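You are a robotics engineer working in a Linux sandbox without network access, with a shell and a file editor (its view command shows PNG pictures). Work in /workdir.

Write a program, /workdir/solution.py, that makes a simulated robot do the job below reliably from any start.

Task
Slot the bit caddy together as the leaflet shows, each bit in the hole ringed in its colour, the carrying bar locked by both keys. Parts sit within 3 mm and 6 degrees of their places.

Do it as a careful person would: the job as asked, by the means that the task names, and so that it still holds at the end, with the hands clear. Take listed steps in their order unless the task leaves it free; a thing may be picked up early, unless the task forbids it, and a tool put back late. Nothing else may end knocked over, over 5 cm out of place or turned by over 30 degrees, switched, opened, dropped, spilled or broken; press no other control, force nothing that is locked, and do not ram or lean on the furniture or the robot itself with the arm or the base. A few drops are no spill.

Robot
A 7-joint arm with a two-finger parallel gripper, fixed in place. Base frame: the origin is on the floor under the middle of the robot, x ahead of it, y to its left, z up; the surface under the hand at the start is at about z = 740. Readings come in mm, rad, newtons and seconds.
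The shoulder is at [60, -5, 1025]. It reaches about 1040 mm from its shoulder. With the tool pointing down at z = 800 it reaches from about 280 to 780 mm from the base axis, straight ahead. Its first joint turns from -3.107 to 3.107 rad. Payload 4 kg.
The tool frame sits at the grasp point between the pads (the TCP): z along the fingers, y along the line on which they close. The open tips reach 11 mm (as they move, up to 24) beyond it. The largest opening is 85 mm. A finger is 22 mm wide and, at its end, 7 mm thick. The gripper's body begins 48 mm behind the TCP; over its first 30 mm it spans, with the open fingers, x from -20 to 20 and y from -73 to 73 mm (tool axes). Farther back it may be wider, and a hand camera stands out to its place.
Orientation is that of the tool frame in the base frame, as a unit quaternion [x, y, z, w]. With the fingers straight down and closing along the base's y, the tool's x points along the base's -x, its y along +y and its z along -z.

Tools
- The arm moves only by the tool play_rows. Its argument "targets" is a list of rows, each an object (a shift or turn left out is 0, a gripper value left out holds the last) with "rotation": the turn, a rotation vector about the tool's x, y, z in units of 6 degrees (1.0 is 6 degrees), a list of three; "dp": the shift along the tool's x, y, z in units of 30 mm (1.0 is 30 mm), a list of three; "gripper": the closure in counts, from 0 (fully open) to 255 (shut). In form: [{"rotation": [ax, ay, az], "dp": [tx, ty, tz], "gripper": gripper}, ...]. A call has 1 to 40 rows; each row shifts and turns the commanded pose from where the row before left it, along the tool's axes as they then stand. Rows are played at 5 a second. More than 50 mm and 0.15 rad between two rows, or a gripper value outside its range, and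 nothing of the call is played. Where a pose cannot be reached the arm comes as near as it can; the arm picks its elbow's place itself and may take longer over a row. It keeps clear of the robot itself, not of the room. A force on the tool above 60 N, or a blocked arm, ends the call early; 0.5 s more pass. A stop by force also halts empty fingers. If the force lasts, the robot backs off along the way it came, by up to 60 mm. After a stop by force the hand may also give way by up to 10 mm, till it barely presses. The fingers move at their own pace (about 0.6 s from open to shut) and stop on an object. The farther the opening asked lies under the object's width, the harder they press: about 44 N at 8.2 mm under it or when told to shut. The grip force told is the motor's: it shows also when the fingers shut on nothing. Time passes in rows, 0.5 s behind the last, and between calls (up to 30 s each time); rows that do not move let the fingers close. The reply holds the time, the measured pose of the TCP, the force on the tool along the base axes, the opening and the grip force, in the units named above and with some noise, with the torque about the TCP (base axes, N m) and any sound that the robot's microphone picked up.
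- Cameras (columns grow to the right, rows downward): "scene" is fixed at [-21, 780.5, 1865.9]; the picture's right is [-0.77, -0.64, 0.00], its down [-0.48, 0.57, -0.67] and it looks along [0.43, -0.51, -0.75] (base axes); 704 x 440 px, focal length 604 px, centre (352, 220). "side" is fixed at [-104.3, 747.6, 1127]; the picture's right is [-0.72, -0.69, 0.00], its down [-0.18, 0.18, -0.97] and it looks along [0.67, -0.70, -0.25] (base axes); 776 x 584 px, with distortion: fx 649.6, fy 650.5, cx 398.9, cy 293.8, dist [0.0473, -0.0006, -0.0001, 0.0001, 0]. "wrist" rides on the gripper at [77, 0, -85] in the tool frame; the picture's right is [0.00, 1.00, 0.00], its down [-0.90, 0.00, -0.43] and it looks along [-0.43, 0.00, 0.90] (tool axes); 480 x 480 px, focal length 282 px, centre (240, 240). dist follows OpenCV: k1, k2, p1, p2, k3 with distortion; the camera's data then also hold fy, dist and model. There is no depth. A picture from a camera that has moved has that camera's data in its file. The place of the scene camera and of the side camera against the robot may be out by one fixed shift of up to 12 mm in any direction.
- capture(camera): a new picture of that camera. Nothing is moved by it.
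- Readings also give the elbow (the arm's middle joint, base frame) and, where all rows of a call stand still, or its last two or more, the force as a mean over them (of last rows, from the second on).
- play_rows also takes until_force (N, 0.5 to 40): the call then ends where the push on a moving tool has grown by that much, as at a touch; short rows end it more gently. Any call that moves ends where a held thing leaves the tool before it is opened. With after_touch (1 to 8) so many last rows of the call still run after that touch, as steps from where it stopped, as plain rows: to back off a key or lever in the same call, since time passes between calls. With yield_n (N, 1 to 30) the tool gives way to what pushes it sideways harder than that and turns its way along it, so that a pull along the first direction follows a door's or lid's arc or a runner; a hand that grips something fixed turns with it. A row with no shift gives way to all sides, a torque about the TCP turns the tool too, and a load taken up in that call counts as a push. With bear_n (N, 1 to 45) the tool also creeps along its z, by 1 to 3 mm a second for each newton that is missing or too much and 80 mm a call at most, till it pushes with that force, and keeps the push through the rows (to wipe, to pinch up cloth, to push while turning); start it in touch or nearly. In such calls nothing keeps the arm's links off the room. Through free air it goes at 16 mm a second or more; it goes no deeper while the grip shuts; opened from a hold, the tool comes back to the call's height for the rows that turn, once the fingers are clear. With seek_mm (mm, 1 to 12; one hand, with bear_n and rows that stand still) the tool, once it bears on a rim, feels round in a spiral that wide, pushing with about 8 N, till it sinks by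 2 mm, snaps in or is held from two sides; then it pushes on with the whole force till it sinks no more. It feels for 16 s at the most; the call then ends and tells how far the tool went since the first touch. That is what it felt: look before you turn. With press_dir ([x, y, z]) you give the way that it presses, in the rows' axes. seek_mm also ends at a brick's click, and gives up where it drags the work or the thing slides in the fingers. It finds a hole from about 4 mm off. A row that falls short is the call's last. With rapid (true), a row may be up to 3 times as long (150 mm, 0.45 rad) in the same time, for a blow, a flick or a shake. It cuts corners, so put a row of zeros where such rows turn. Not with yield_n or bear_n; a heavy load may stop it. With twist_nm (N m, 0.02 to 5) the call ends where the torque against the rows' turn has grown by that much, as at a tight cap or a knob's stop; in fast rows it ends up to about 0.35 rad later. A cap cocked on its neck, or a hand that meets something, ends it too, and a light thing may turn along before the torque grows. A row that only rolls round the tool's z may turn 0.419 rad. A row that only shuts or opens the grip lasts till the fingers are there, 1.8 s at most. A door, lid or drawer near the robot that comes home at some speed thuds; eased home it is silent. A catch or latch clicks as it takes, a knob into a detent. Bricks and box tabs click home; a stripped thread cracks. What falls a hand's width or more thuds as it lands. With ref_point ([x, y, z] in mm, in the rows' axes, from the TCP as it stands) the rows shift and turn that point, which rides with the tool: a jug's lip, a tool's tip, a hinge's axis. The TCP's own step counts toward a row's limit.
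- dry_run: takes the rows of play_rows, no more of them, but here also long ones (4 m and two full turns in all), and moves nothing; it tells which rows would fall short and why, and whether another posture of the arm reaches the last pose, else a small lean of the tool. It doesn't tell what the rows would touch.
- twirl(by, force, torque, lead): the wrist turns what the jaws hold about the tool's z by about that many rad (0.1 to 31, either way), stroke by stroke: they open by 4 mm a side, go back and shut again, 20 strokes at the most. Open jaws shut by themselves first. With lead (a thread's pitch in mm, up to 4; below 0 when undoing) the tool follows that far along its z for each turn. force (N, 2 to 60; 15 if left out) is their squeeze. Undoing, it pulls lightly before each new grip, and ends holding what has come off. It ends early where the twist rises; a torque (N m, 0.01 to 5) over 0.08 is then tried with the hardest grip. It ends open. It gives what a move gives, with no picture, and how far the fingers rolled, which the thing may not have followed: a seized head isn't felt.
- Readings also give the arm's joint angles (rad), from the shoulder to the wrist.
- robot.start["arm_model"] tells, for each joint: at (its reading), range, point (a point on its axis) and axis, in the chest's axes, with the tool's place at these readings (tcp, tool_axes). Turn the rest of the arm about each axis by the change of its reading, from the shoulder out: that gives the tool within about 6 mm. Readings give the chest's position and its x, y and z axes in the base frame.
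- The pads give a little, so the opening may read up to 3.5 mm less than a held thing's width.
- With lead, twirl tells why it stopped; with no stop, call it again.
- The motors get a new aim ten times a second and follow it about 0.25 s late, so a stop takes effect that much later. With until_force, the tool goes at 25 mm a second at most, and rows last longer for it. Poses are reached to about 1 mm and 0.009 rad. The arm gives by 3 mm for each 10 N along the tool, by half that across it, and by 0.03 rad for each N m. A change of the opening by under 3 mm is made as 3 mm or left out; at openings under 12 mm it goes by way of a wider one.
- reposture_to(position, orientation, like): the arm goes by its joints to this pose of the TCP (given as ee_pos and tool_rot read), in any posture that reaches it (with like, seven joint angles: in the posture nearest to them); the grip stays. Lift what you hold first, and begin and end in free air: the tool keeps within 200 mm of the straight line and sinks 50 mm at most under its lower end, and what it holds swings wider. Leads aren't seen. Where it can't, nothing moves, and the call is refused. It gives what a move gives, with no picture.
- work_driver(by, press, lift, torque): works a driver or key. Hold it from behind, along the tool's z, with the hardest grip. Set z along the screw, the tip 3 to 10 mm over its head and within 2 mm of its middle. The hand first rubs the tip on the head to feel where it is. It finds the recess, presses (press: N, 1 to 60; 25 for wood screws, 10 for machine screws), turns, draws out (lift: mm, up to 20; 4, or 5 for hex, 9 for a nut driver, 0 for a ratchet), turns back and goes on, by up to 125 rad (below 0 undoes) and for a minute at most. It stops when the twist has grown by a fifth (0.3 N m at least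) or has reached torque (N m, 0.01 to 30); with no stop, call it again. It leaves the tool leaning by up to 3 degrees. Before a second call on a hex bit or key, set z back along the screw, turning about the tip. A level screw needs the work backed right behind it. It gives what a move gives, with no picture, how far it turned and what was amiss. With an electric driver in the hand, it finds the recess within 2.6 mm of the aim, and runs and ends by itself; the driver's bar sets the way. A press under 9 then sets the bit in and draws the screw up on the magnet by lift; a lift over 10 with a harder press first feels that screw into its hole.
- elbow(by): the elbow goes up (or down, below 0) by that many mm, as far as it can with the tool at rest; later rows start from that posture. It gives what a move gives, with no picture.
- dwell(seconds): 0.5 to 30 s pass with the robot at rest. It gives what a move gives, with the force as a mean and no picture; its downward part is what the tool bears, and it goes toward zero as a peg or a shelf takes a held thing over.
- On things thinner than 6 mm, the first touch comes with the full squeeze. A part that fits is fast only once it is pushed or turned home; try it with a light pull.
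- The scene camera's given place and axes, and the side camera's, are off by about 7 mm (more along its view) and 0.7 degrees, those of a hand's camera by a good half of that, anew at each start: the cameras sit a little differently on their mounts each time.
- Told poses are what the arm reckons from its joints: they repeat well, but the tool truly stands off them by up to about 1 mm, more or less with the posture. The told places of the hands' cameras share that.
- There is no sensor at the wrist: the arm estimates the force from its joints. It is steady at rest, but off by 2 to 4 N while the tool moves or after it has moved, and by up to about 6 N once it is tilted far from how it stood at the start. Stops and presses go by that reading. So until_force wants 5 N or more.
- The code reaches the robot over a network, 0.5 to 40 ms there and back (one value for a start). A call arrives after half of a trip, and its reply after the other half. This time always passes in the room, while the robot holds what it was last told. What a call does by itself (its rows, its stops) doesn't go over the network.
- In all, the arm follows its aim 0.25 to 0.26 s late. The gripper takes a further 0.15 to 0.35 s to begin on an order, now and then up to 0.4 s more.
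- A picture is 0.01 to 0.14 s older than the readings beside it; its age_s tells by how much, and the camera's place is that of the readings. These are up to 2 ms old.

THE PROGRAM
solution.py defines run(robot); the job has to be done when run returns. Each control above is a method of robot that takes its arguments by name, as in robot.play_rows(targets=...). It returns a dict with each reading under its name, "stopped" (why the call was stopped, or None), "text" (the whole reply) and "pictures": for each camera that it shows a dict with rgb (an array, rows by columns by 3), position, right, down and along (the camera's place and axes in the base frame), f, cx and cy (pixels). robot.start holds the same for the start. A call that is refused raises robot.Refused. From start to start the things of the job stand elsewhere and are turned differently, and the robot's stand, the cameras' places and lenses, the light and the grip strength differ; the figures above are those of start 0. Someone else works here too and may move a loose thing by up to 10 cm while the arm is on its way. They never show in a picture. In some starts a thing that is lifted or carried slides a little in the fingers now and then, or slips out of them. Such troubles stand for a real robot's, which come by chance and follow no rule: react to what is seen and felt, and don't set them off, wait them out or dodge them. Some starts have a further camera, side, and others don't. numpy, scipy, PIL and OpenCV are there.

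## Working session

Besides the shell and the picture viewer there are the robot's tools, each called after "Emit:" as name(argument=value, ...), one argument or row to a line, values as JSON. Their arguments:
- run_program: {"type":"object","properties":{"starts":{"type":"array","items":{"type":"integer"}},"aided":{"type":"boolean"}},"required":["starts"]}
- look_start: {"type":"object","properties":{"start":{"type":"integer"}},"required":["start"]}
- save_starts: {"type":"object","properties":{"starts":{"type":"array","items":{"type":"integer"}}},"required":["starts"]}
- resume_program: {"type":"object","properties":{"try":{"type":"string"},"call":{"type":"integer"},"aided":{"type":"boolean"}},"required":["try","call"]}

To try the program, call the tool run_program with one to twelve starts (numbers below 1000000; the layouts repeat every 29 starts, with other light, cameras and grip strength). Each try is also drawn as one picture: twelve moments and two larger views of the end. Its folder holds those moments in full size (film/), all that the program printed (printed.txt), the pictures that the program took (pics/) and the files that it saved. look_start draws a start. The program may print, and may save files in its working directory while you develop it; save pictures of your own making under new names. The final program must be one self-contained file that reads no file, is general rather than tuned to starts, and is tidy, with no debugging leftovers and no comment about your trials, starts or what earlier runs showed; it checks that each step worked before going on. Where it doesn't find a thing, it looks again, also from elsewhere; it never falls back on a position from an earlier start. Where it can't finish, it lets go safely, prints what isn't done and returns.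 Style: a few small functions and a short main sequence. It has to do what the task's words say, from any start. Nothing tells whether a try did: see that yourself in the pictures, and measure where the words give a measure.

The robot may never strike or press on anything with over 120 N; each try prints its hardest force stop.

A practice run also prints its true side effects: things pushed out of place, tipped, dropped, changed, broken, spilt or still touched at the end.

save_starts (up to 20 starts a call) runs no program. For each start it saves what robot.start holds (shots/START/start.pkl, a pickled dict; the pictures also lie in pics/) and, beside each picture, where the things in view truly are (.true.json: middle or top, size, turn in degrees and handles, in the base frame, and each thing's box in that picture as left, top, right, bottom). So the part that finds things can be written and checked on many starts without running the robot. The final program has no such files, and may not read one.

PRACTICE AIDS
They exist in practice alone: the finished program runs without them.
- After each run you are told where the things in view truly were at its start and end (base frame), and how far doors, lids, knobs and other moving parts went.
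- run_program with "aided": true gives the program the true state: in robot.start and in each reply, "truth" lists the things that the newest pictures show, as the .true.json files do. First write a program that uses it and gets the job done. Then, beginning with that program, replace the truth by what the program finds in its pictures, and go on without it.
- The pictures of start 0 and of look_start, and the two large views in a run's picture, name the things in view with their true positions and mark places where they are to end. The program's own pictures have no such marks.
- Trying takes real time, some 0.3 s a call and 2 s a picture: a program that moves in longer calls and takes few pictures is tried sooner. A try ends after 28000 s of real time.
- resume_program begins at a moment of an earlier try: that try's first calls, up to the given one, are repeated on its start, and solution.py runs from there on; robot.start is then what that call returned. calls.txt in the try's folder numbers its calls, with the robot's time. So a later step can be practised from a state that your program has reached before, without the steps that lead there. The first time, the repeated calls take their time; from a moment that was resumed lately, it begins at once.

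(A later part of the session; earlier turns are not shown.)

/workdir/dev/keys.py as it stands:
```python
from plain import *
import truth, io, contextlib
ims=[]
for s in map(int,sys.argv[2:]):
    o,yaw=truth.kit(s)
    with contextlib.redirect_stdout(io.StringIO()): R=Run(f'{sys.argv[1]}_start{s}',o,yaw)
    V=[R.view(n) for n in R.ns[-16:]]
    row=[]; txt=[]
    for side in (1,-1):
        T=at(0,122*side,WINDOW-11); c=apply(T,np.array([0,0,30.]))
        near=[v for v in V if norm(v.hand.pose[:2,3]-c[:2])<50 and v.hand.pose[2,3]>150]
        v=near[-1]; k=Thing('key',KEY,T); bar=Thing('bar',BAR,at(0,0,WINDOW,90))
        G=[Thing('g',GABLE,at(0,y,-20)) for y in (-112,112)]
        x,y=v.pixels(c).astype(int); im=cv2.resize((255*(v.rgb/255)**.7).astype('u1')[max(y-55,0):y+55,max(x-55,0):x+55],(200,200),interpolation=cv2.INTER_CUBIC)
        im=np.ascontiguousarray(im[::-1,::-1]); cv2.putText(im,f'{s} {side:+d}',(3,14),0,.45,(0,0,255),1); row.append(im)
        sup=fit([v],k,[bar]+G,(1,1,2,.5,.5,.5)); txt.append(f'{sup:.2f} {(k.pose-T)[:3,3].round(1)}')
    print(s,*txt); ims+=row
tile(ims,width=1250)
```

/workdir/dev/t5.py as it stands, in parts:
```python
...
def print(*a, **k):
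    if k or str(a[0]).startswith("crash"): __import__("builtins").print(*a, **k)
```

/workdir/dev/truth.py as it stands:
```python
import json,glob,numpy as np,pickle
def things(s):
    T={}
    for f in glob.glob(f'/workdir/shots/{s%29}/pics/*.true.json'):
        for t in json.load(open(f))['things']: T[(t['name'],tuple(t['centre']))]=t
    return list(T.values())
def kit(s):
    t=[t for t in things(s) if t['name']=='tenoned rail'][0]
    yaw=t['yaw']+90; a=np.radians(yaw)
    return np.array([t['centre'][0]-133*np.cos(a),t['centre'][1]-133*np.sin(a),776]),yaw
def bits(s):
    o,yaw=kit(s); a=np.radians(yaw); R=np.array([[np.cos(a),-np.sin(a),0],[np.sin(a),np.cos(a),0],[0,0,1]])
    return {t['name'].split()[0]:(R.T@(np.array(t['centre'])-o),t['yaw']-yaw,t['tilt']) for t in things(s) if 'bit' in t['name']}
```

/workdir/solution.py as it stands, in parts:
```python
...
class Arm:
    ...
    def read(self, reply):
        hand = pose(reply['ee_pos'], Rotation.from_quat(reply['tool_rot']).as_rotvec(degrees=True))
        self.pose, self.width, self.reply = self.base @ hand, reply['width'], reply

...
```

Emit:
run_program(
  starts=[540,541,542,543,544,545,546,547,548,549],
)

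```text
start 540: the program ran to its end; ended at 1225 s after 670 calls; force stops 0; side effects: none; picture: runs/031_start540/film.png
truly, at the start (base frame, mm): gable end middle [495.0, 510.0, 826.0], turned 0.0 degrees; long side rail middle [620.0, 395.0, 772.0], turned -90.0 degrees; gable end middle [495.0, 455.0, 826.0], turned 0.0 degrees; long side rail middle [680.0, 395.0, 772.0], turned -90.0 degrees; tenoned rail middle [683.0, 85.0, 782.0], turned -90.0 degrees; cross divider middle [495.0, 400.0, 772.0], turned 0.0 degrees; cross divider middle [495.0, 347.0, 772.0], turned 0.0 degrees; cross divider middle [495.0, 294.0, 772.0], turned 0.0 degrees; white boring bit middle [615.0, -194.0, 795.0], turned -90.0 degrees; yellow boring bit middle [545.0, -256.0, 795.0], turned -90.0 degrees; orange boring bit middle [615.0, -318.0, 795.0], turned -90.0 degrees; red boring bit middle [545.0, -132.0, 795.0], turned -90.0 degrees; green boring bit middle [475.0, -361.0, 760.0], turned 102.0 degrees; blue boring bit middle [666.0, -145.0, 761.0], turned 7.0 degrees; purple boring bit middle [545.0, -194.0, 795.0], turned -90.0 degrees; black boring bit middle [640.0, -248.0, 795.0], turned -78.0 degrees
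truly, at the end (base frame, mm): gable end middle [551.0, 198.0, 830.0], turned 0.0 degrees; long side rail middle [606.0, 86.0, 796.0], turned -90.0 degrees; gable end middle [550.0, -26.0, 830.0], turned 0.0 degrees; long side rail middle [494.0, 86.0, 796.0], turned -90.0 degrees; tenoned rail middle [550.0, 86.0, 786.0], turned -90.0 degrees; cross divider middle [550.0, 142.0, 796.0], turned 0.0 degrees; cross divider middle [551.0, 86.0, 796.0], turned 0.0 degrees; cross divider middle [551.0, 30.0, 796.0], turned 0.0 degrees; white boring bit middle [522.0, 170.0, 799.0], turned -165.0 degrees; yellow boring bit middle [523.0, 114.0, 799.0], turned -61.0 degrees; orange boring bit middle [523.0, 57.0, 799.0], turned -30.0 degrees; red boring bit middle [523.0, 1.0, 799.0], turned 0.0 degrees; green boring bit middle [579.0, 170.0, 799.0], turned 81.0 degrees; blue boring bit middle [579.0, 113.0, 799.0], turned 43.0 degrees; purple boring bit middle [579.0, 57.0, 799.0], turned -45.0 degrees; black boring bit middle [578.0, 2.0, 799.0], turned -158.0 degrees
The caddy is complete.

start 541: the program ran to its end; ended at 1345 s after 700 calls; force stops 0; side effects: none; picture: runs/031_start541/film.png
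truly, at the start (base frame, mm): gable end middle [495.0, 410.0, 826.0], turned 0.0 degrees; long side rail middle [620.0, 295.0, 772.0], turned -90.0 degrees; gable end middle [495.0, 355.0, 826.0], turned 0.0 degrees; long side rail middle [680.0, 295.0, 772.0], turned -90.0 degrees; tenoned rail middle [683.0, -15.0, 782.0], turned -90.0 degrees; cross divider middle [495.0, 300.0, 772.0], turned 0.0 degrees; cross divider middle [495.0, 247.0, 772.0], turned 0.0 degrees; cross divider middle [495.0, 194.0, 772.0], turned 0.0 degrees; white boring bit middle [615.0, -294.0, 795.0], turned -90.0 degrees; yellow boring bit middle [545.0, -356.0, 795.0], turned -90.0 degrees; orange boring bit middle [617.0, -416.0, 796.0], turned -93.0 degrees; red boring bit middle [545.0, -232.0, 795.0], turned -90.0 degrees; green boring bit middle [591.0, -463.0, 768.0], turned -117.0 degrees; blue boring bit middle [676.0, -213.0, 761.0], turned 13.0 degrees; purple boring bit middle [513.0, -312.0, 762.0], turned -173.0 degrees; black boring bit middle [669.0, -327.0, 764.0], turned 35.0 degrees
truly, at the end (base frame, mm): gable end middle [551.0, 97.0, 830.0], turned 0.0 degrees; long side rail middle [607.0, -14.0, 796.0], turned 90.0 degrees; gable end middle [551.0, -127.0, 830.0], turned 0.0 degrees; long side rail middle [495.0, -14.0, 796.0], turned 90.0 degrees; tenoned rail middle [551.0, -14.0, 786.0], turned -90.0 degrees; cross divider middle [551.0, -14.0, 796.0], turned 0.0 degrees; cross divider middle [551.0, 42.0, 796.0], turned 0.0 degrees; cross divider middle [551.0, -70.0, 796.0], turned 0.0 degrees; white boring bit middle [523.0, 69.0, 799.0], turned -135.0 degrees; yellow boring bit middle [523.0, 13.0, 799.0], turned -60.0 degrees; orange boring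 bit middle [523.0, -43.0, 799.0], turned -153.0 degrees; red boring bit middle [523.0, -98.0, 799.0], turned 0.0 degrees; green boring bit middle [579.0, 69.0, 799.0], turned 146.0 degrees; blue boring bit middle [579.0, 14.0, 799.0], turned 47.0 degrees; purple boring bit middle [579.0, -43.0, 799.0], turned -176.0 degrees; black boring bit middle [579.0, -99.0, 799.0], turned 154.0 degrees
The caddy is complete.

start 542: the program ran to its end; ended at 1353 s after 681 calls; force stops 0; side effects: none; picture: runs/031_start542/film.png
truly, at the start (base frame, mm): gable end middle [445.0, 360.0, 826.0], turned 0.0 degrees; long side rail middle [570.0, 245.0, 772.0], turned -90.0 degrees; gable end middle [445.0, 305.0, 826.0], turned 0.0 degrees; long side rail middle [630.0, 245.0, 772.0], turned -90.0 degrees; tenoned rail middle [633.0, -65.0, 782.0], turned -90.0 degrees; cross divider middle [445.0, 250.0, 772.0], turned 0.0 degrees; cross divider middle [445.0, 197.0, 772.0], turned 0.0 degrees; cross divider middle [445.0, 144.0, 772.0], turned 0.0 degrees; white boring bit middle [565.0, -344.0, 795.0], turned -90.0 degrees; yellow boring bit middle [495.0, -406.0, 795.0], turned -90.0 degrees; orange boring bit middle [565.0, -468.0, 795.0], turned -90.0 degrees; red boring bit middle [495.0, -282.0, 795.0], turned -90.0 degrees; green boring bit middle [551.0, -569.0, 748.0], turned -64.0 degrees; blue boring bit middle [628.0, -252.0, 761.0], turned -125.0 degrees; purple boring bit middle [446.0, -335.0, 762.0], turned -164.0 degrees; black boring bit middle [635.0, -416.0, 762.0], turned -54.0 degrees
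truly, at the end (base frame, mm): gable end middle [500.0, -177.0, 830.0], turned 0.0 degrees; long side rail middle [444.0, -65.0, 796.0], turned 90.0 degrees; gable end middle [501.0, 47.0, 830.0], turned 0.0 degrees; long side rail middle [556.0, -65.0, 796.0], turned 90.0 degrees; tenoned rail middle [500.0, -65.0, 786.0], turned -90.0 degrees; cross divider middle [501.0, -9.0, 796.0], turned 0.0 degrees; cross divider middle [500.0, -65.0, 796.0], turned 0.0 degrees; cross divider middle [500.0, -121.0, 796.0], turned 0.0 degrees; white boring bit middle [473.0, 19.0, 799.0], turned -135.0 degrees; yellow boring bit middle [472.0, -37.0, 799.0], turned -60.0 degrees; orange boring bit middle [472.0, -93.0, 799.0], turned -75.0 degrees; red boring bit middle [472.0, -149.0, 799.0], turned 60.0 degrees; green boring bit middle [529.0, 19.0, 799.0], turned 77.0 degrees; blue boring bit middle [529.0, -37.0, 799.0], turned 46.0 degrees; purple boring bit middle [528.0, -93.0, 799.0], turned 96.0 degrees; black boring bit middle [528.0, -148.0, 799.0], turned 178.0 degrees
The caddy is complete.

start 543: the program ran to its end; ended at 1363 s after 711 calls; force stops 0; side effects: none; picture: runs/031_start543/film.png
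truly, at the start (base frame, mm): gable end middle [545.0, 460.0, 826.0], turned 0.0 degrees; long side rail middle [670.0, 345.0, 772.0], turned -90.0 degrees; gable end middle [545.0, 405.0, 826.0], turned 0.0 degrees; long side rail middle [730.0, 345.0, 772.0], turned -90.0 degrees; tenoned rail middle [733.0, 35.0, 782.0], turned -90.0 degrees; cross divider middle [545.0, 350.0, 772.0], turned 0.0 degrees; cross divider middle [545.0, 297.0, 772.0], turned 0.0 degrees; cross divider middle [545.0, 244.0, 772.0], turned 0.0 degrees; white boring bit middle [665.0, -244.0, 795.0], turned -90.0 degrees; yellow boring bit middle [595.0, -306.0, 795.0], turned -90.0 degrees; orange boring bit middle [665.0, -368.0, 795.0], turned -90.0 degrees; red boring bit middle [595.0, -182.0, 795.0], turned -90.0 degrees; green boring bit middle [567.0, -414.0, 758.0], turned -149.0 degrees; blue boring bit middle [678.0, -93.0, 779.0], turned 20.0 degrees; purple boring bit middle [569.0, -231.0, 778.0], turned 143.0 degrees; black boring bit middle [665.0, -306.0, 795.0], turned -90.0 degrees
truly, at the end (base frame, mm): gable end middle [600.0, 147.0, 830.0], turned 0.0 degrees; long side rail middle [544.0, 36.0, 796.0], turned -90.0 degrees; gable end middle [600.0, -77.0, 830.0], turned 0.0 degrees; long side rail middle [656.0, 36.0, 796.0], turned -90.0 degrees; tenoned rail middle [600.0, 35.0, 786.0], turned -90.0 degrees; cross divider middle [600.0, 91.0, 796.0], turned 0.0 degrees; cross divider middle [600.0, 35.0, 796.0], turned 0.0 degrees; cross divider middle [600.0, -21.0, 796.0], turned 0.0 degrees; white boring bit middle [573.0, 119.0, 799.0], turned -150.0 degrees; yellow boring bit middle [573.0, 63.0, 799.0], turned -60.0 degrees; orange boring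 bit middle [572.0, 7.0, 799.0], turned 0.0 degrees; red boring bit middle [572.0, -48.0, 799.0], turned 0.0 degrees; green boring bit middle [629.0, 119.0, 799.0], turned 98.0 degrees; blue boring bit middle [629.0, 64.0, 799.0], turned -127.0 degrees; purple boring bit middle [628.0, 7.0, 799.0], turned 130.0 degrees; black boring bit middle [628.0, -48.0, 799.0], turned -17.0 degrees
Trying again: the purple slipped.
Trying again: the side rail slipped.
The caddy is complete.

start 544: the program ran to its end; ended at 1306 s after 686 calls; force stops 0; side effects: none; picture: runs/031_start544/film.png
truly, at the start (base frame, mm): gable end middle [495.0, 510.0, 826.0], turned 0.0 degrees; long side rail middle [620.0, 395.0, 772.0], turned -90.0 degrees; gable end middle [495.0, 455.0, 826.0], turned 0.0 degrees; long side rail middle [680.0, 395.0, 772.0], turned -90.0 degrees; tenoned rail middle [683.0, 85.0, 782.0], turned -90.0 degrees; cross divider middle [495.0, 400.0, 772.0], turned 0.0 degrees; cross divider middle [495.0, 347.0, 772.0], turned 0.0 degrees; cross divider middle [495.0, 294.0, 772.0], turned 0.0 degrees; white boring bit middle [615.0, -194.0, 795.0], turned -90.0 degrees; yellow boring bit middle [545.0, -256.0, 795.0], turned -90.0 degrees; orange boring bit middle [615.0, -318.0, 795.0], turned -90.0 degrees; red boring bit middle [545.0, -132.0, 795.0], turned -90.0 degrees; green boring bit middle [531.0, -458.0, 748.0], turned -121.0 degrees; blue boring bit middle [682.0, -150.0, 761.0], turned -19.0 degrees; purple boring bit middle [545.0, -194.0, 795.0], turned -90.0 degrees; black boring bit middle [731.0, -274.0, 756.0], turned -142.0 degrees
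truly, at the end (base frame, mm): gable end middle [550.0, 197.0, 830.0], turned 0.0 degrees; long side rail middle [606.0, 86.0, 796.0], turned -90.0 degrees; gable end middle [550.0, -27.0, 830.0], turned 0.0 degrees; long side rail middle [494.0, 85.0, 796.0], turned -90.0 degrees; tenoned rail middle [550.0, 86.0, 786.0], turned -90.0 degrees; cross divider middle [550.0, 141.0, 796.0], turned 0.0 degrees; cross divider middle [550.0, 86.0, 796.0], turned 0.0 degrees; cross divider middle [551.0, 30.0, 796.0], turned 0.0 degrees; white boring bit middle [523.0, 170.0, 799.0], turned -150.0 degrees; yellow boring bit middle [523.0, 113.0, 799.0], turned -62.0 degrees; orange boring bit middle [522.0, 57.0, 799.0], turned -60.0 degrees; red boring bit middle [523.0, 1.0, 799.0], turned 0.0 degrees; green boring bit middle [579.0, 169.0, 799.0], turned -87.0 degrees; blue boring bit middle [579.0, 113.0, 799.0], turned 136.0 degrees; purple boring bit middle [579.0, 57.0, 799.0], turned -60.0 degrees; black boring bit middle [579.0, 1.0, 799.0], turned -64.0 degrees
The caddy is complete.

start 545: the program ran to its end; ended at 1269 s after 677 calls; force stops 0; side effects: none; picture: runs/031_start545/film.png
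truly, at the start (base frame, mm): gable end middle [495.0, 310.0, 826.0], turned 0.0 degrees; long side rail middle [620.0, 195.0, 772.0], turned -90.0 degrees; gable end middle [495.0, 255.0, 826.0], turned 0.0 degrees; long side rail middle [680.0, 195.0, 772.0], turned -90.0 degrees; tenoned rail middle [683.0, -115.0, 782.0], turned -90.0 degrees; cross divider middle [495.0, 200.0, 772.0], turned 0.0 degrees; cross divider middle [495.0, 147.0, 772.0], turned 0.0 degrees; cross divider middle [495.0, 94.0, 772.0], turned 0.0 degrees; white boring bit middle [615.0, -394.0, 795.0], turned -90.0 degrees; yellow boring bit middle [545.0, -456.0, 795.0], turned -90.0 degrees; orange boring bit middle [615.0, -518.0, 795.0], turned -90.0 degrees; red boring bit middle [545.0, -332.0, 795.0], turned -90.0 degrees; green boring bit middle [461.0, -485.0, 760.0], turned 124.0 degrees; blue boring bit middle [647.0, -302.0, 765.0], turned 16.0 degrees; purple boring bit middle [514.0, -393.0, 775.0], turned 116.0 degrees; black boring bit middle [615.0, -456.0, 795.0], turned -90.0 degrees
truly, at the end (base frame, mm): gable end middle [551.0, -3.0, 830.0], turned 0.0 degrees; long side rail middle [495.0, -115.0, 796.0], turned 90.0 degrees; gable end middle [551.0, -227.0, 830.0], turned 0.0 degrees; long side rail middle [607.0, -115.0, 796.0], turned 90.0 degrees; tenoned rail middle [551.0, -115.0, 786.0], turned -90.0 degrees; cross divider middle [551.0, -59.0, 796.0], turned 0.0 degrees; cross divider middle [551.0, -115.0, 796.0], turned 0.0 degrees; cross divider middle [551.0, -171.0, 796.0], turned 0.0 degrees; white boring bit middle [523.0, -31.0, 799.0], turned -150.0 degrees; yellow boring bit middle [523.0, -87.0, 799.0], turned -45.0 degrees; orange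 boring bit middle [522.0, -143.0, 799.0], turned -120.0 degrees; red boring bit middle [523.0, -199.0, 799.0], turned 60.0 degrees; green boring bit middle [579.0, -31.0, 799.0], turned -139.0 degrees; blue boring bit middle [579.0, -87.0, 799.0], turned 42.0 degrees; purple boring bit middle [579.0, -143.0, 799.0], turned 126.0 degrees; black boring bit middle [578.0, -199.0, 799.0], turned -165.0 degrees
The caddy is complete.

start 546: the program ran to its end; ended at 1307 s after 691 calls; force stops 0; side effects: none; picture: runs/031_start546/film.png
truly, at the start (base frame, mm): gable end middle [495.0, 560.0, 826.0], turned 0.0 degrees; long side rail middle [620.0, 445.0, 772.0], turned -90.0 degrees; gable end middle [495.0, 505.0, 826.0], turned 0.0 degrees; long side rail middle [680.0, 445.0, 772.0], turned -90.0 degrees; tenoned rail middle [683.0, 135.0, 782.0], turned -90.0 degrees; cross divider middle [495.0, 450.0, 772.0], turned 0.0 degrees; cross divider middle [495.0, 397.0, 772.0], turned 0.0 degrees; cross divider middle [495.0, 344.0, 772.0], turned 0.0 degrees; white boring bit middle [615.0, -144.0, 795.0], turned -90.0 degrees; yellow boring bit middle [545.0, -206.0, 795.0], turned -90.0 degrees; orange boring bit middle [615.0, -268.0, 795.0], turned -90.0 degrees; red boring bit middle [545.0, -82.0, 795.0], turned -90.0 degrees; green boring bit middle [577.0, -305.0, 760.0], turned -86.0 degrees; blue boring bit middle [652.0, -61.0, 761.0], turned -155.0 degrees; purple boring bit middle [502.0, -130.0, 762.0], turned 2.0 degrees; black boring bit middle [615.0, -206.0, 795.0], turned -90.0 degrees
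truly, at the end (base frame, mm): gable end middle [550.0, 24.0, 830.0], turned 0.0 degrees; long side rail middle [494.0, 136.0, 796.0], turned -90.0 degrees; gable end middle [550.0, 248.0, 830.0], turned 0.0 degrees; long side rail middle [606.0, 136.0, 796.0], turned -90.0 degrees; tenoned rail middle [551.0, 136.0, 786.0], turned -90.0 degrees; cross divider middle [550.0, 192.0, 796.0], turned 0.0 degrees; cross divider middle [551.0, 80.0, 796.0], turned 0.0 degrees; cross divider middle [551.0, 136.0, 796.0], turned 0.0 degrees; white boring bit middle [523.0, 219.0, 799.0], turned -165.0 degrees; yellow boring bit middle [522.0, 164.0, 799.0], turned -75.0 degrees; orange boring bit middle [523.0, 107.0, 799.0], turned -45.0 degrees; red boring bit middle [523.0, 51.0, 799.0], turned 0.0 degrees; green boring bit middle [579.0, 220.0, 799.0], turned 111.0 degrees; blue boring bit middle [578.0, 163.0, 799.0], turned 13.0 degrees; purple boring bit middle [579.0, 108.0, 799.0], turned -179.0 degrees; black boring bit middle [579.0, 51.0, 799.0], turned -15.0 degrees
Trying again: the arm was stopped on its way (stopped in row 12: the held thing left the tool; the commanded pose is now the measured one).
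The caddy is complete.

start 547: the program ran to its end; ended at 1619 s after 840 calls; force stops 0; side effects: none; picture: runs/031_start547/film.png
truly, at the start (base frame, mm): gable end middle [545.0, 310.0, 826.0], turned 0.0 degrees; long side rail middle [670.0, 195.0, 772.0], turned -90.0 degrees; gable end middle [545.0, 255.0, 826.0], turned 0.0 degrees; long side rail middle [730.0, 195.0, 772.0], turned -90.0 degrees; tenoned rail middle [733.0, -115.0, 782.0], turned -90.0 degrees; cross divider middle [545.0, 200.0, 772.0], turned 0.0 degrees; cross divider middle [545.0, 147.0, 772.0], turned 0.0 degrees; cross divider middle [545.0, 94.0, 772.0], turned 0.0 degrees; white boring bit middle [665.0, -394.0, 795.0], turned -90.0 degrees; yellow boring bit middle [595.0, -456.0, 795.0], turned -90.0 degrees; orange boring bit middle [665.0, -518.0, 795.0], turned -90.0 degrees; red boring bit middle [595.0, -330.0, 796.0], turned -90.0 degrees; green boring bit middle [548.0, -494.0, 760.0], turned -12.0 degrees; blue boring bit middle [706.0, -323.0, 761.0], turned -6.0 degrees; purple boring bit middle [565.0, -370.0, 775.0], turned -30.0 degrees; black boring bit middle [729.0, -464.0, 764.0], turned -36.0 degrees
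truly, at the end (base frame, mm): gable end middle [601.0, -3.0, 830.0], turned 0.0 degrees; long side rail middle [545.0, -116.0, 796.0], turned 90.0 degrees; gable end middle [601.0, -227.0, 830.0], turned 0.0 degrees; long side rail middle [657.0, -116.0, 796.0], turned 90.0 degrees; tenoned rail middle [601.0, -115.0, 786.0], turned -90.0 degrees; cross divider middle [600.0, -59.0, 796.0], turned 0.0 degrees; cross divider middle [601.0, -171.0, 796.0], turned 0.0 degrees; cross divider middle [601.0, -115.0, 796.0], turned 0.0 degrees; white boring bit middle [573.0, -31.0, 799.0], turned 31.0 degrees; yellow boring bit middle [573.0, -87.0, 799.0], turned -104.0 degrees; orange boring bit middle [573.0, -143.0, 799.0], turned -103.0 degrees; red boring bit middle [573.0, -199.0, 799.0], turned 75.0 degrees; green boring bit middle [629.0, -31.0, 799.0], turned -154.0 degrees; blue boring bit middle [628.0, -87.0, 799.0], turned 56.0 degrees; purple boring bit middle [629.0, -143.0, 799.0], turned -21.0 degrees; black boring bit middle [628.0, -199.0, 799.0], turned 13.0 degrees
Trying again: the divider slipped.
Trying again: the arm was stopped on its way (stopped in row 14: the held thing left the tool; the commanded pose is now the measured one).
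Trying again: the blue slipped.
Trying again: the blue slipped.
Trying again: the blue slipped.
The caddy is complete.

start 548: the program ran to its end; ended at 1235 s after 654 calls; force stops 0; side effects: none; picture: runs/031_start548/film.png
truly, at the start (base frame, mm): gable end middle [545.0, 410.0, 826.0], turned 0.0 degrees; long side rail middle [670.0, 295.0, 772.0], turned -90.0 degrees; gable end middle [545.0, 355.0, 826.0], turned 0.0 degrees; long side rail middle [730.0, 295.0, 772.0], turned -90.0 degrees; tenoned rail middle [733.0, -15.0, 782.0], turned -90.0 degrees; cross divider middle [545.0, 300.0, 772.0], turned 0.0 degrees; cross divider middle [545.0, 247.0, 772.0], turned 0.0 degrees; cross divider middle [545.0, 194.0, 772.0], turned 0.0 degrees; white boring bit middle [665.0, -294.0, 795.0], turned -90.0 degrees; yellow boring bit middle [595.0, -356.0, 795.0], turned -90.0 degrees; orange boring bit middle [665.0, -418.0, 795.0], turned -90.0 degrees; red boring bit middle [595.0, -232.0, 795.0], turned -90.0 degrees; green boring bit middle [546.0, -375.0, 760.0], turned -176.0 degrees; blue boring bit middle [722.0, -212.0, 761.0], turned 54.0 degrees; purple boring bit middle [553.0, -280.0, 762.0], turned -156.0 degrees; black boring bit middle [665.0, -356.0, 795.0], turned -90.0 degrees
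truly, at the end (base frame, mm): gable end middle [601.0, 98.0, 830.0], turned 0.0 degrees; long side rail middle [657.0, -14.0, 796.0], turned 90.0 degrees; gable end middle [601.0, -126.0, 830.0], turned 0.0 degrees; long side rail middle [545.0, -14.0, 796.0], turned 90.0 degrees; tenoned rail middle [601.0, -14.0, 786.0], turned -90.0 degrees; cross divider middle [601.0, 42.0, 796.0], turned 0.0 degrees; cross divider middle [601.0, -14.0, 796.0], turned 0.0 degrees; cross divider middle [601.0, -70.0, 796.0], turned 0.0 degrees; white boring bit middle [573.0, 69.0, 799.0], turned -148.0 degrees; yellow boring bit middle [572.0, 13.0, 799.0], turned -60.0 degrees; orange boring bit middle [573.0, -43.0, 799.0], turned -105.0 degrees; red boring bit middle [573.0, -99.0, 799.0], turned 15.0 degrees; green boring bit middle [629.0, 69.0, 799.0], turned 59.0 degrees; blue boring bit middle [629.0, 13.0, 799.0], turned -12.0 degrees; purple boring bit middle [629.0, -43.0, 799.0], turned 117.0 degrees; black boring bit middle [629.0, -98.0, 799.0], turned -101.0 degrees
The caddy is complete.

start 549: the program ran to its end; ended at 1357 s after 689 calls; force stops 0; side effects: none; picture: runs/031_start549/film.png
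truly, at the start (base frame, mm): gable end middle [545.0, 410.0, 826.0], turned 0.0 degrees; long side rail middle [670.0, 295.0, 772.0], turned -90.0 degrees; gable end middle [545.0, 355.0, 826.0], turned 0.0 degrees; long side rail middle [730.0, 295.0, 772.0], turned -90.0 degrees; tenoned rail middle [733.0, -15.0, 782.0], turned -90.0 degrees; cross divider middle [545.0, 300.0, 772.0], turned 0.0 degrees; cross divider middle [545.0, 247.0, 772.0], turned 0.0 degrees; cross divider middle [545.0, 194.0, 772.0], turned 0.0 degrees; white boring bit middle [665.0, -294.0, 795.0], turned -90.0 degrees; yellow boring bit middle [595.0, -356.0, 795.0], turned -90.0 degrees; orange boring bit middle [665.0, -418.0, 795.0], turned -90.0 degrees; red boring bit middle [595.0, -232.0, 795.0], turned -90.0 degrees; green boring bit middle [537.0, -411.0, 760.0], turned 171.0 degrees; blue boring bit middle [722.0, -215.0, 761.0], turned 60.0 degrees; purple boring bit middle [595.0, -294.0, 795.0], turned -90.0 degrees; black boring bit middle [720.0, -359.0, 764.0], turned 12.0 degrees
truly, at the end (base frame, mm): gable end middle [600.0, 97.0, 830.0], turned 0.0 degrees; long side rail middle [544.0, -15.0, 796.0], turned 90.0 degrees; gable end middle [600.0, -127.0, 830.0], turned 0.0 degrees; long side rail middle [656.0, -15.0, 796.0], turned 90.0 degrees; tenoned rail middle [600.0, -15.0, 786.0], turned -89.0 degrees; cross divider middle [600.0, 41.0, 796.0], turned 0.0 degrees; cross divider middle [600.0, -15.0, 796.0], turned 0.0 degrees; cross divider middle [601.0, -71.0, 796.0], turned 0.0 degrees; white boring bit middle [572.0, 69.0, 799.0], turned -165.0 degrees; yellow boring bit middle [573.0, 13.0, 799.0], turned -45.0 degrees; orange boring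 bit middle [572.0, -43.0, 799.0], turned -105.0 degrees; red boring bit middle [573.0, -99.0, 799.0], turned 0.0 degrees; green boring bit middle [628.0, 69.0, 799.0], turned -4.0 degrees; blue boring bit middle [629.0, 13.0, 799.0], turned 67.0 degrees; purple boring bit middle [629.0, -43.0, 799.0], turned -45.0 degrees; black boring bit middle [629.0, -99.0, 799.0], turned 169.0 degrees
The caddy is complete.
```

```bash
cd /workdir; cmp solution.py runs/031_start549/solution.py && cmp solution.py runs/030_start530/solution.py && echo "file as tested"; grep -nE "open\(|pickle|truth|sleep|TODO|debug|^ *log\(|start [0-9]|run [0-9]" solution.py; grep -n "print(" solution.py; python - <<'E'
import ast,re,collections
s=open('/workdir/solution.py').read(); t=ast.parse(s)
w=collections.Counter(re.findall(r'\w+',s))
names=[n.name for n in ast.walk(t) if isinstance(n,(ast.FunctionDef,ast.ClassDef))]+[a.asname or a.name for n in ast.walk(t) if isinstance(n,(ast.Import,ast.ImportFrom)) for a in n.names]+[x.id for n in t.body if isinstance(n,ast.Assign) for y in n.targets for x in ast.walk(y) if isinstance(x,ast.Name)]
print('unused:',[n for n in names if w[n]<2])
E
cd dev; python keys.py 031 540 541 542 543 544 545 546 547 548 549
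```

```text
file as tested
1586:            print(f'The {part.name} does not sit yet.')
1654:            print(f'Trying again: {trouble}.')
1684:        print('The caddy is complete.')
1686:        print(f'Stopped: {trouble}. Not in place:', ', '.join(part.name for part in job.parts if not part.home))
unused: ['run']
540 0.94 [ 1.  -0.3 -0.5] 0.90 [ 0.   0.4 -0.8]
541 0.98 [-0.3 -0.  -0.2] 0.92 [ 1.   0.  -0.1]
542 0.92 [ 1.5 -0.  -1.6] 0.86 [ 0.   0.2 -0. ]
543 0.97 [-0.1 -0.4 -0.3] 0.97 [ 0.4 -0.3 -1.2]
544 0.97 [-0.4 -0.7 -0.3] 0.97 [-0.6 -0.4 -0.7]
545 0.98 [ 2.  -0.5 -0.7] 0.88 [ 0.4  0.6 -0.8]
546 0.95 [-1.   0.3 -1.1] 0.91 [-0.1  0.5 -0. ]
547 0.97 [ 1.4 -0.8  0.1] 0.97 [ 1.  -0.1 -0.4]
548 0.98 [ 1.7 -0.4 -0.5] 0.98 [ 0.4  0.  -0.5]
549 0.96 [-0.3 -0.2  0.2] 0.98 [ 0.  -0.2 -0.9]
```

View /tmp/a.png

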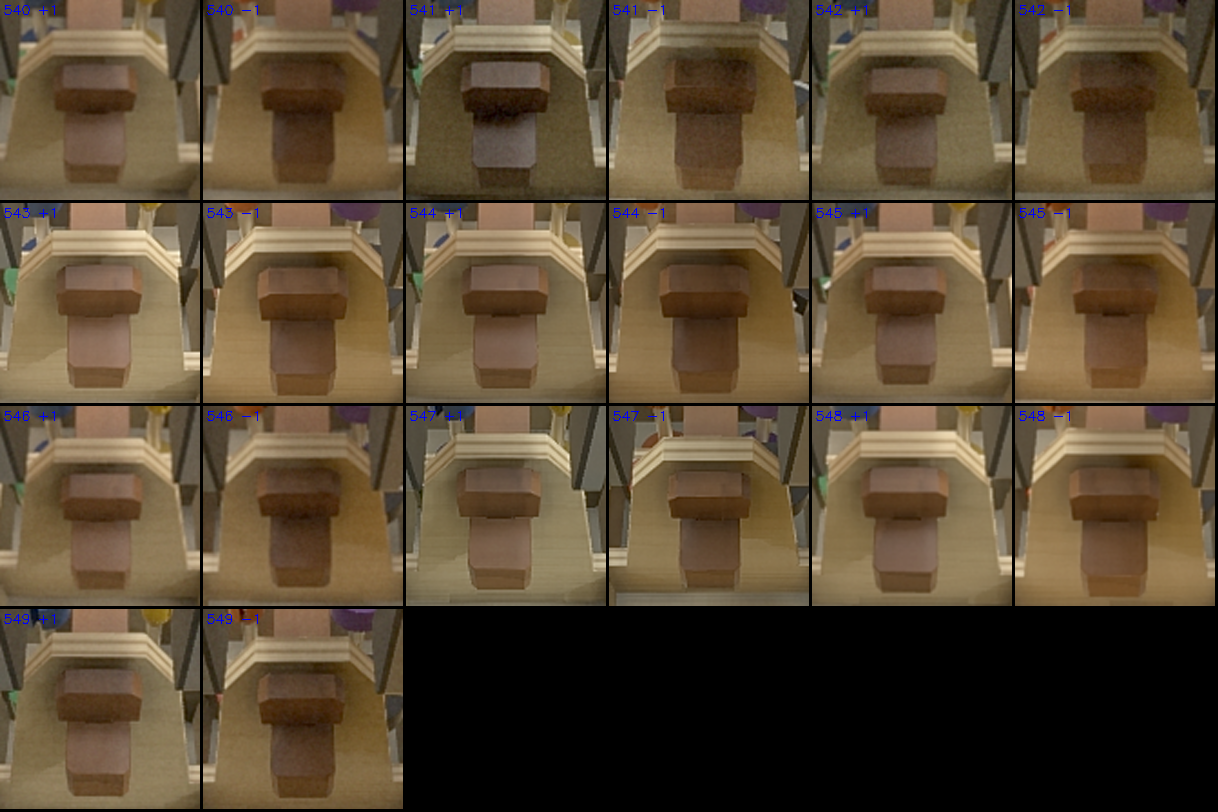

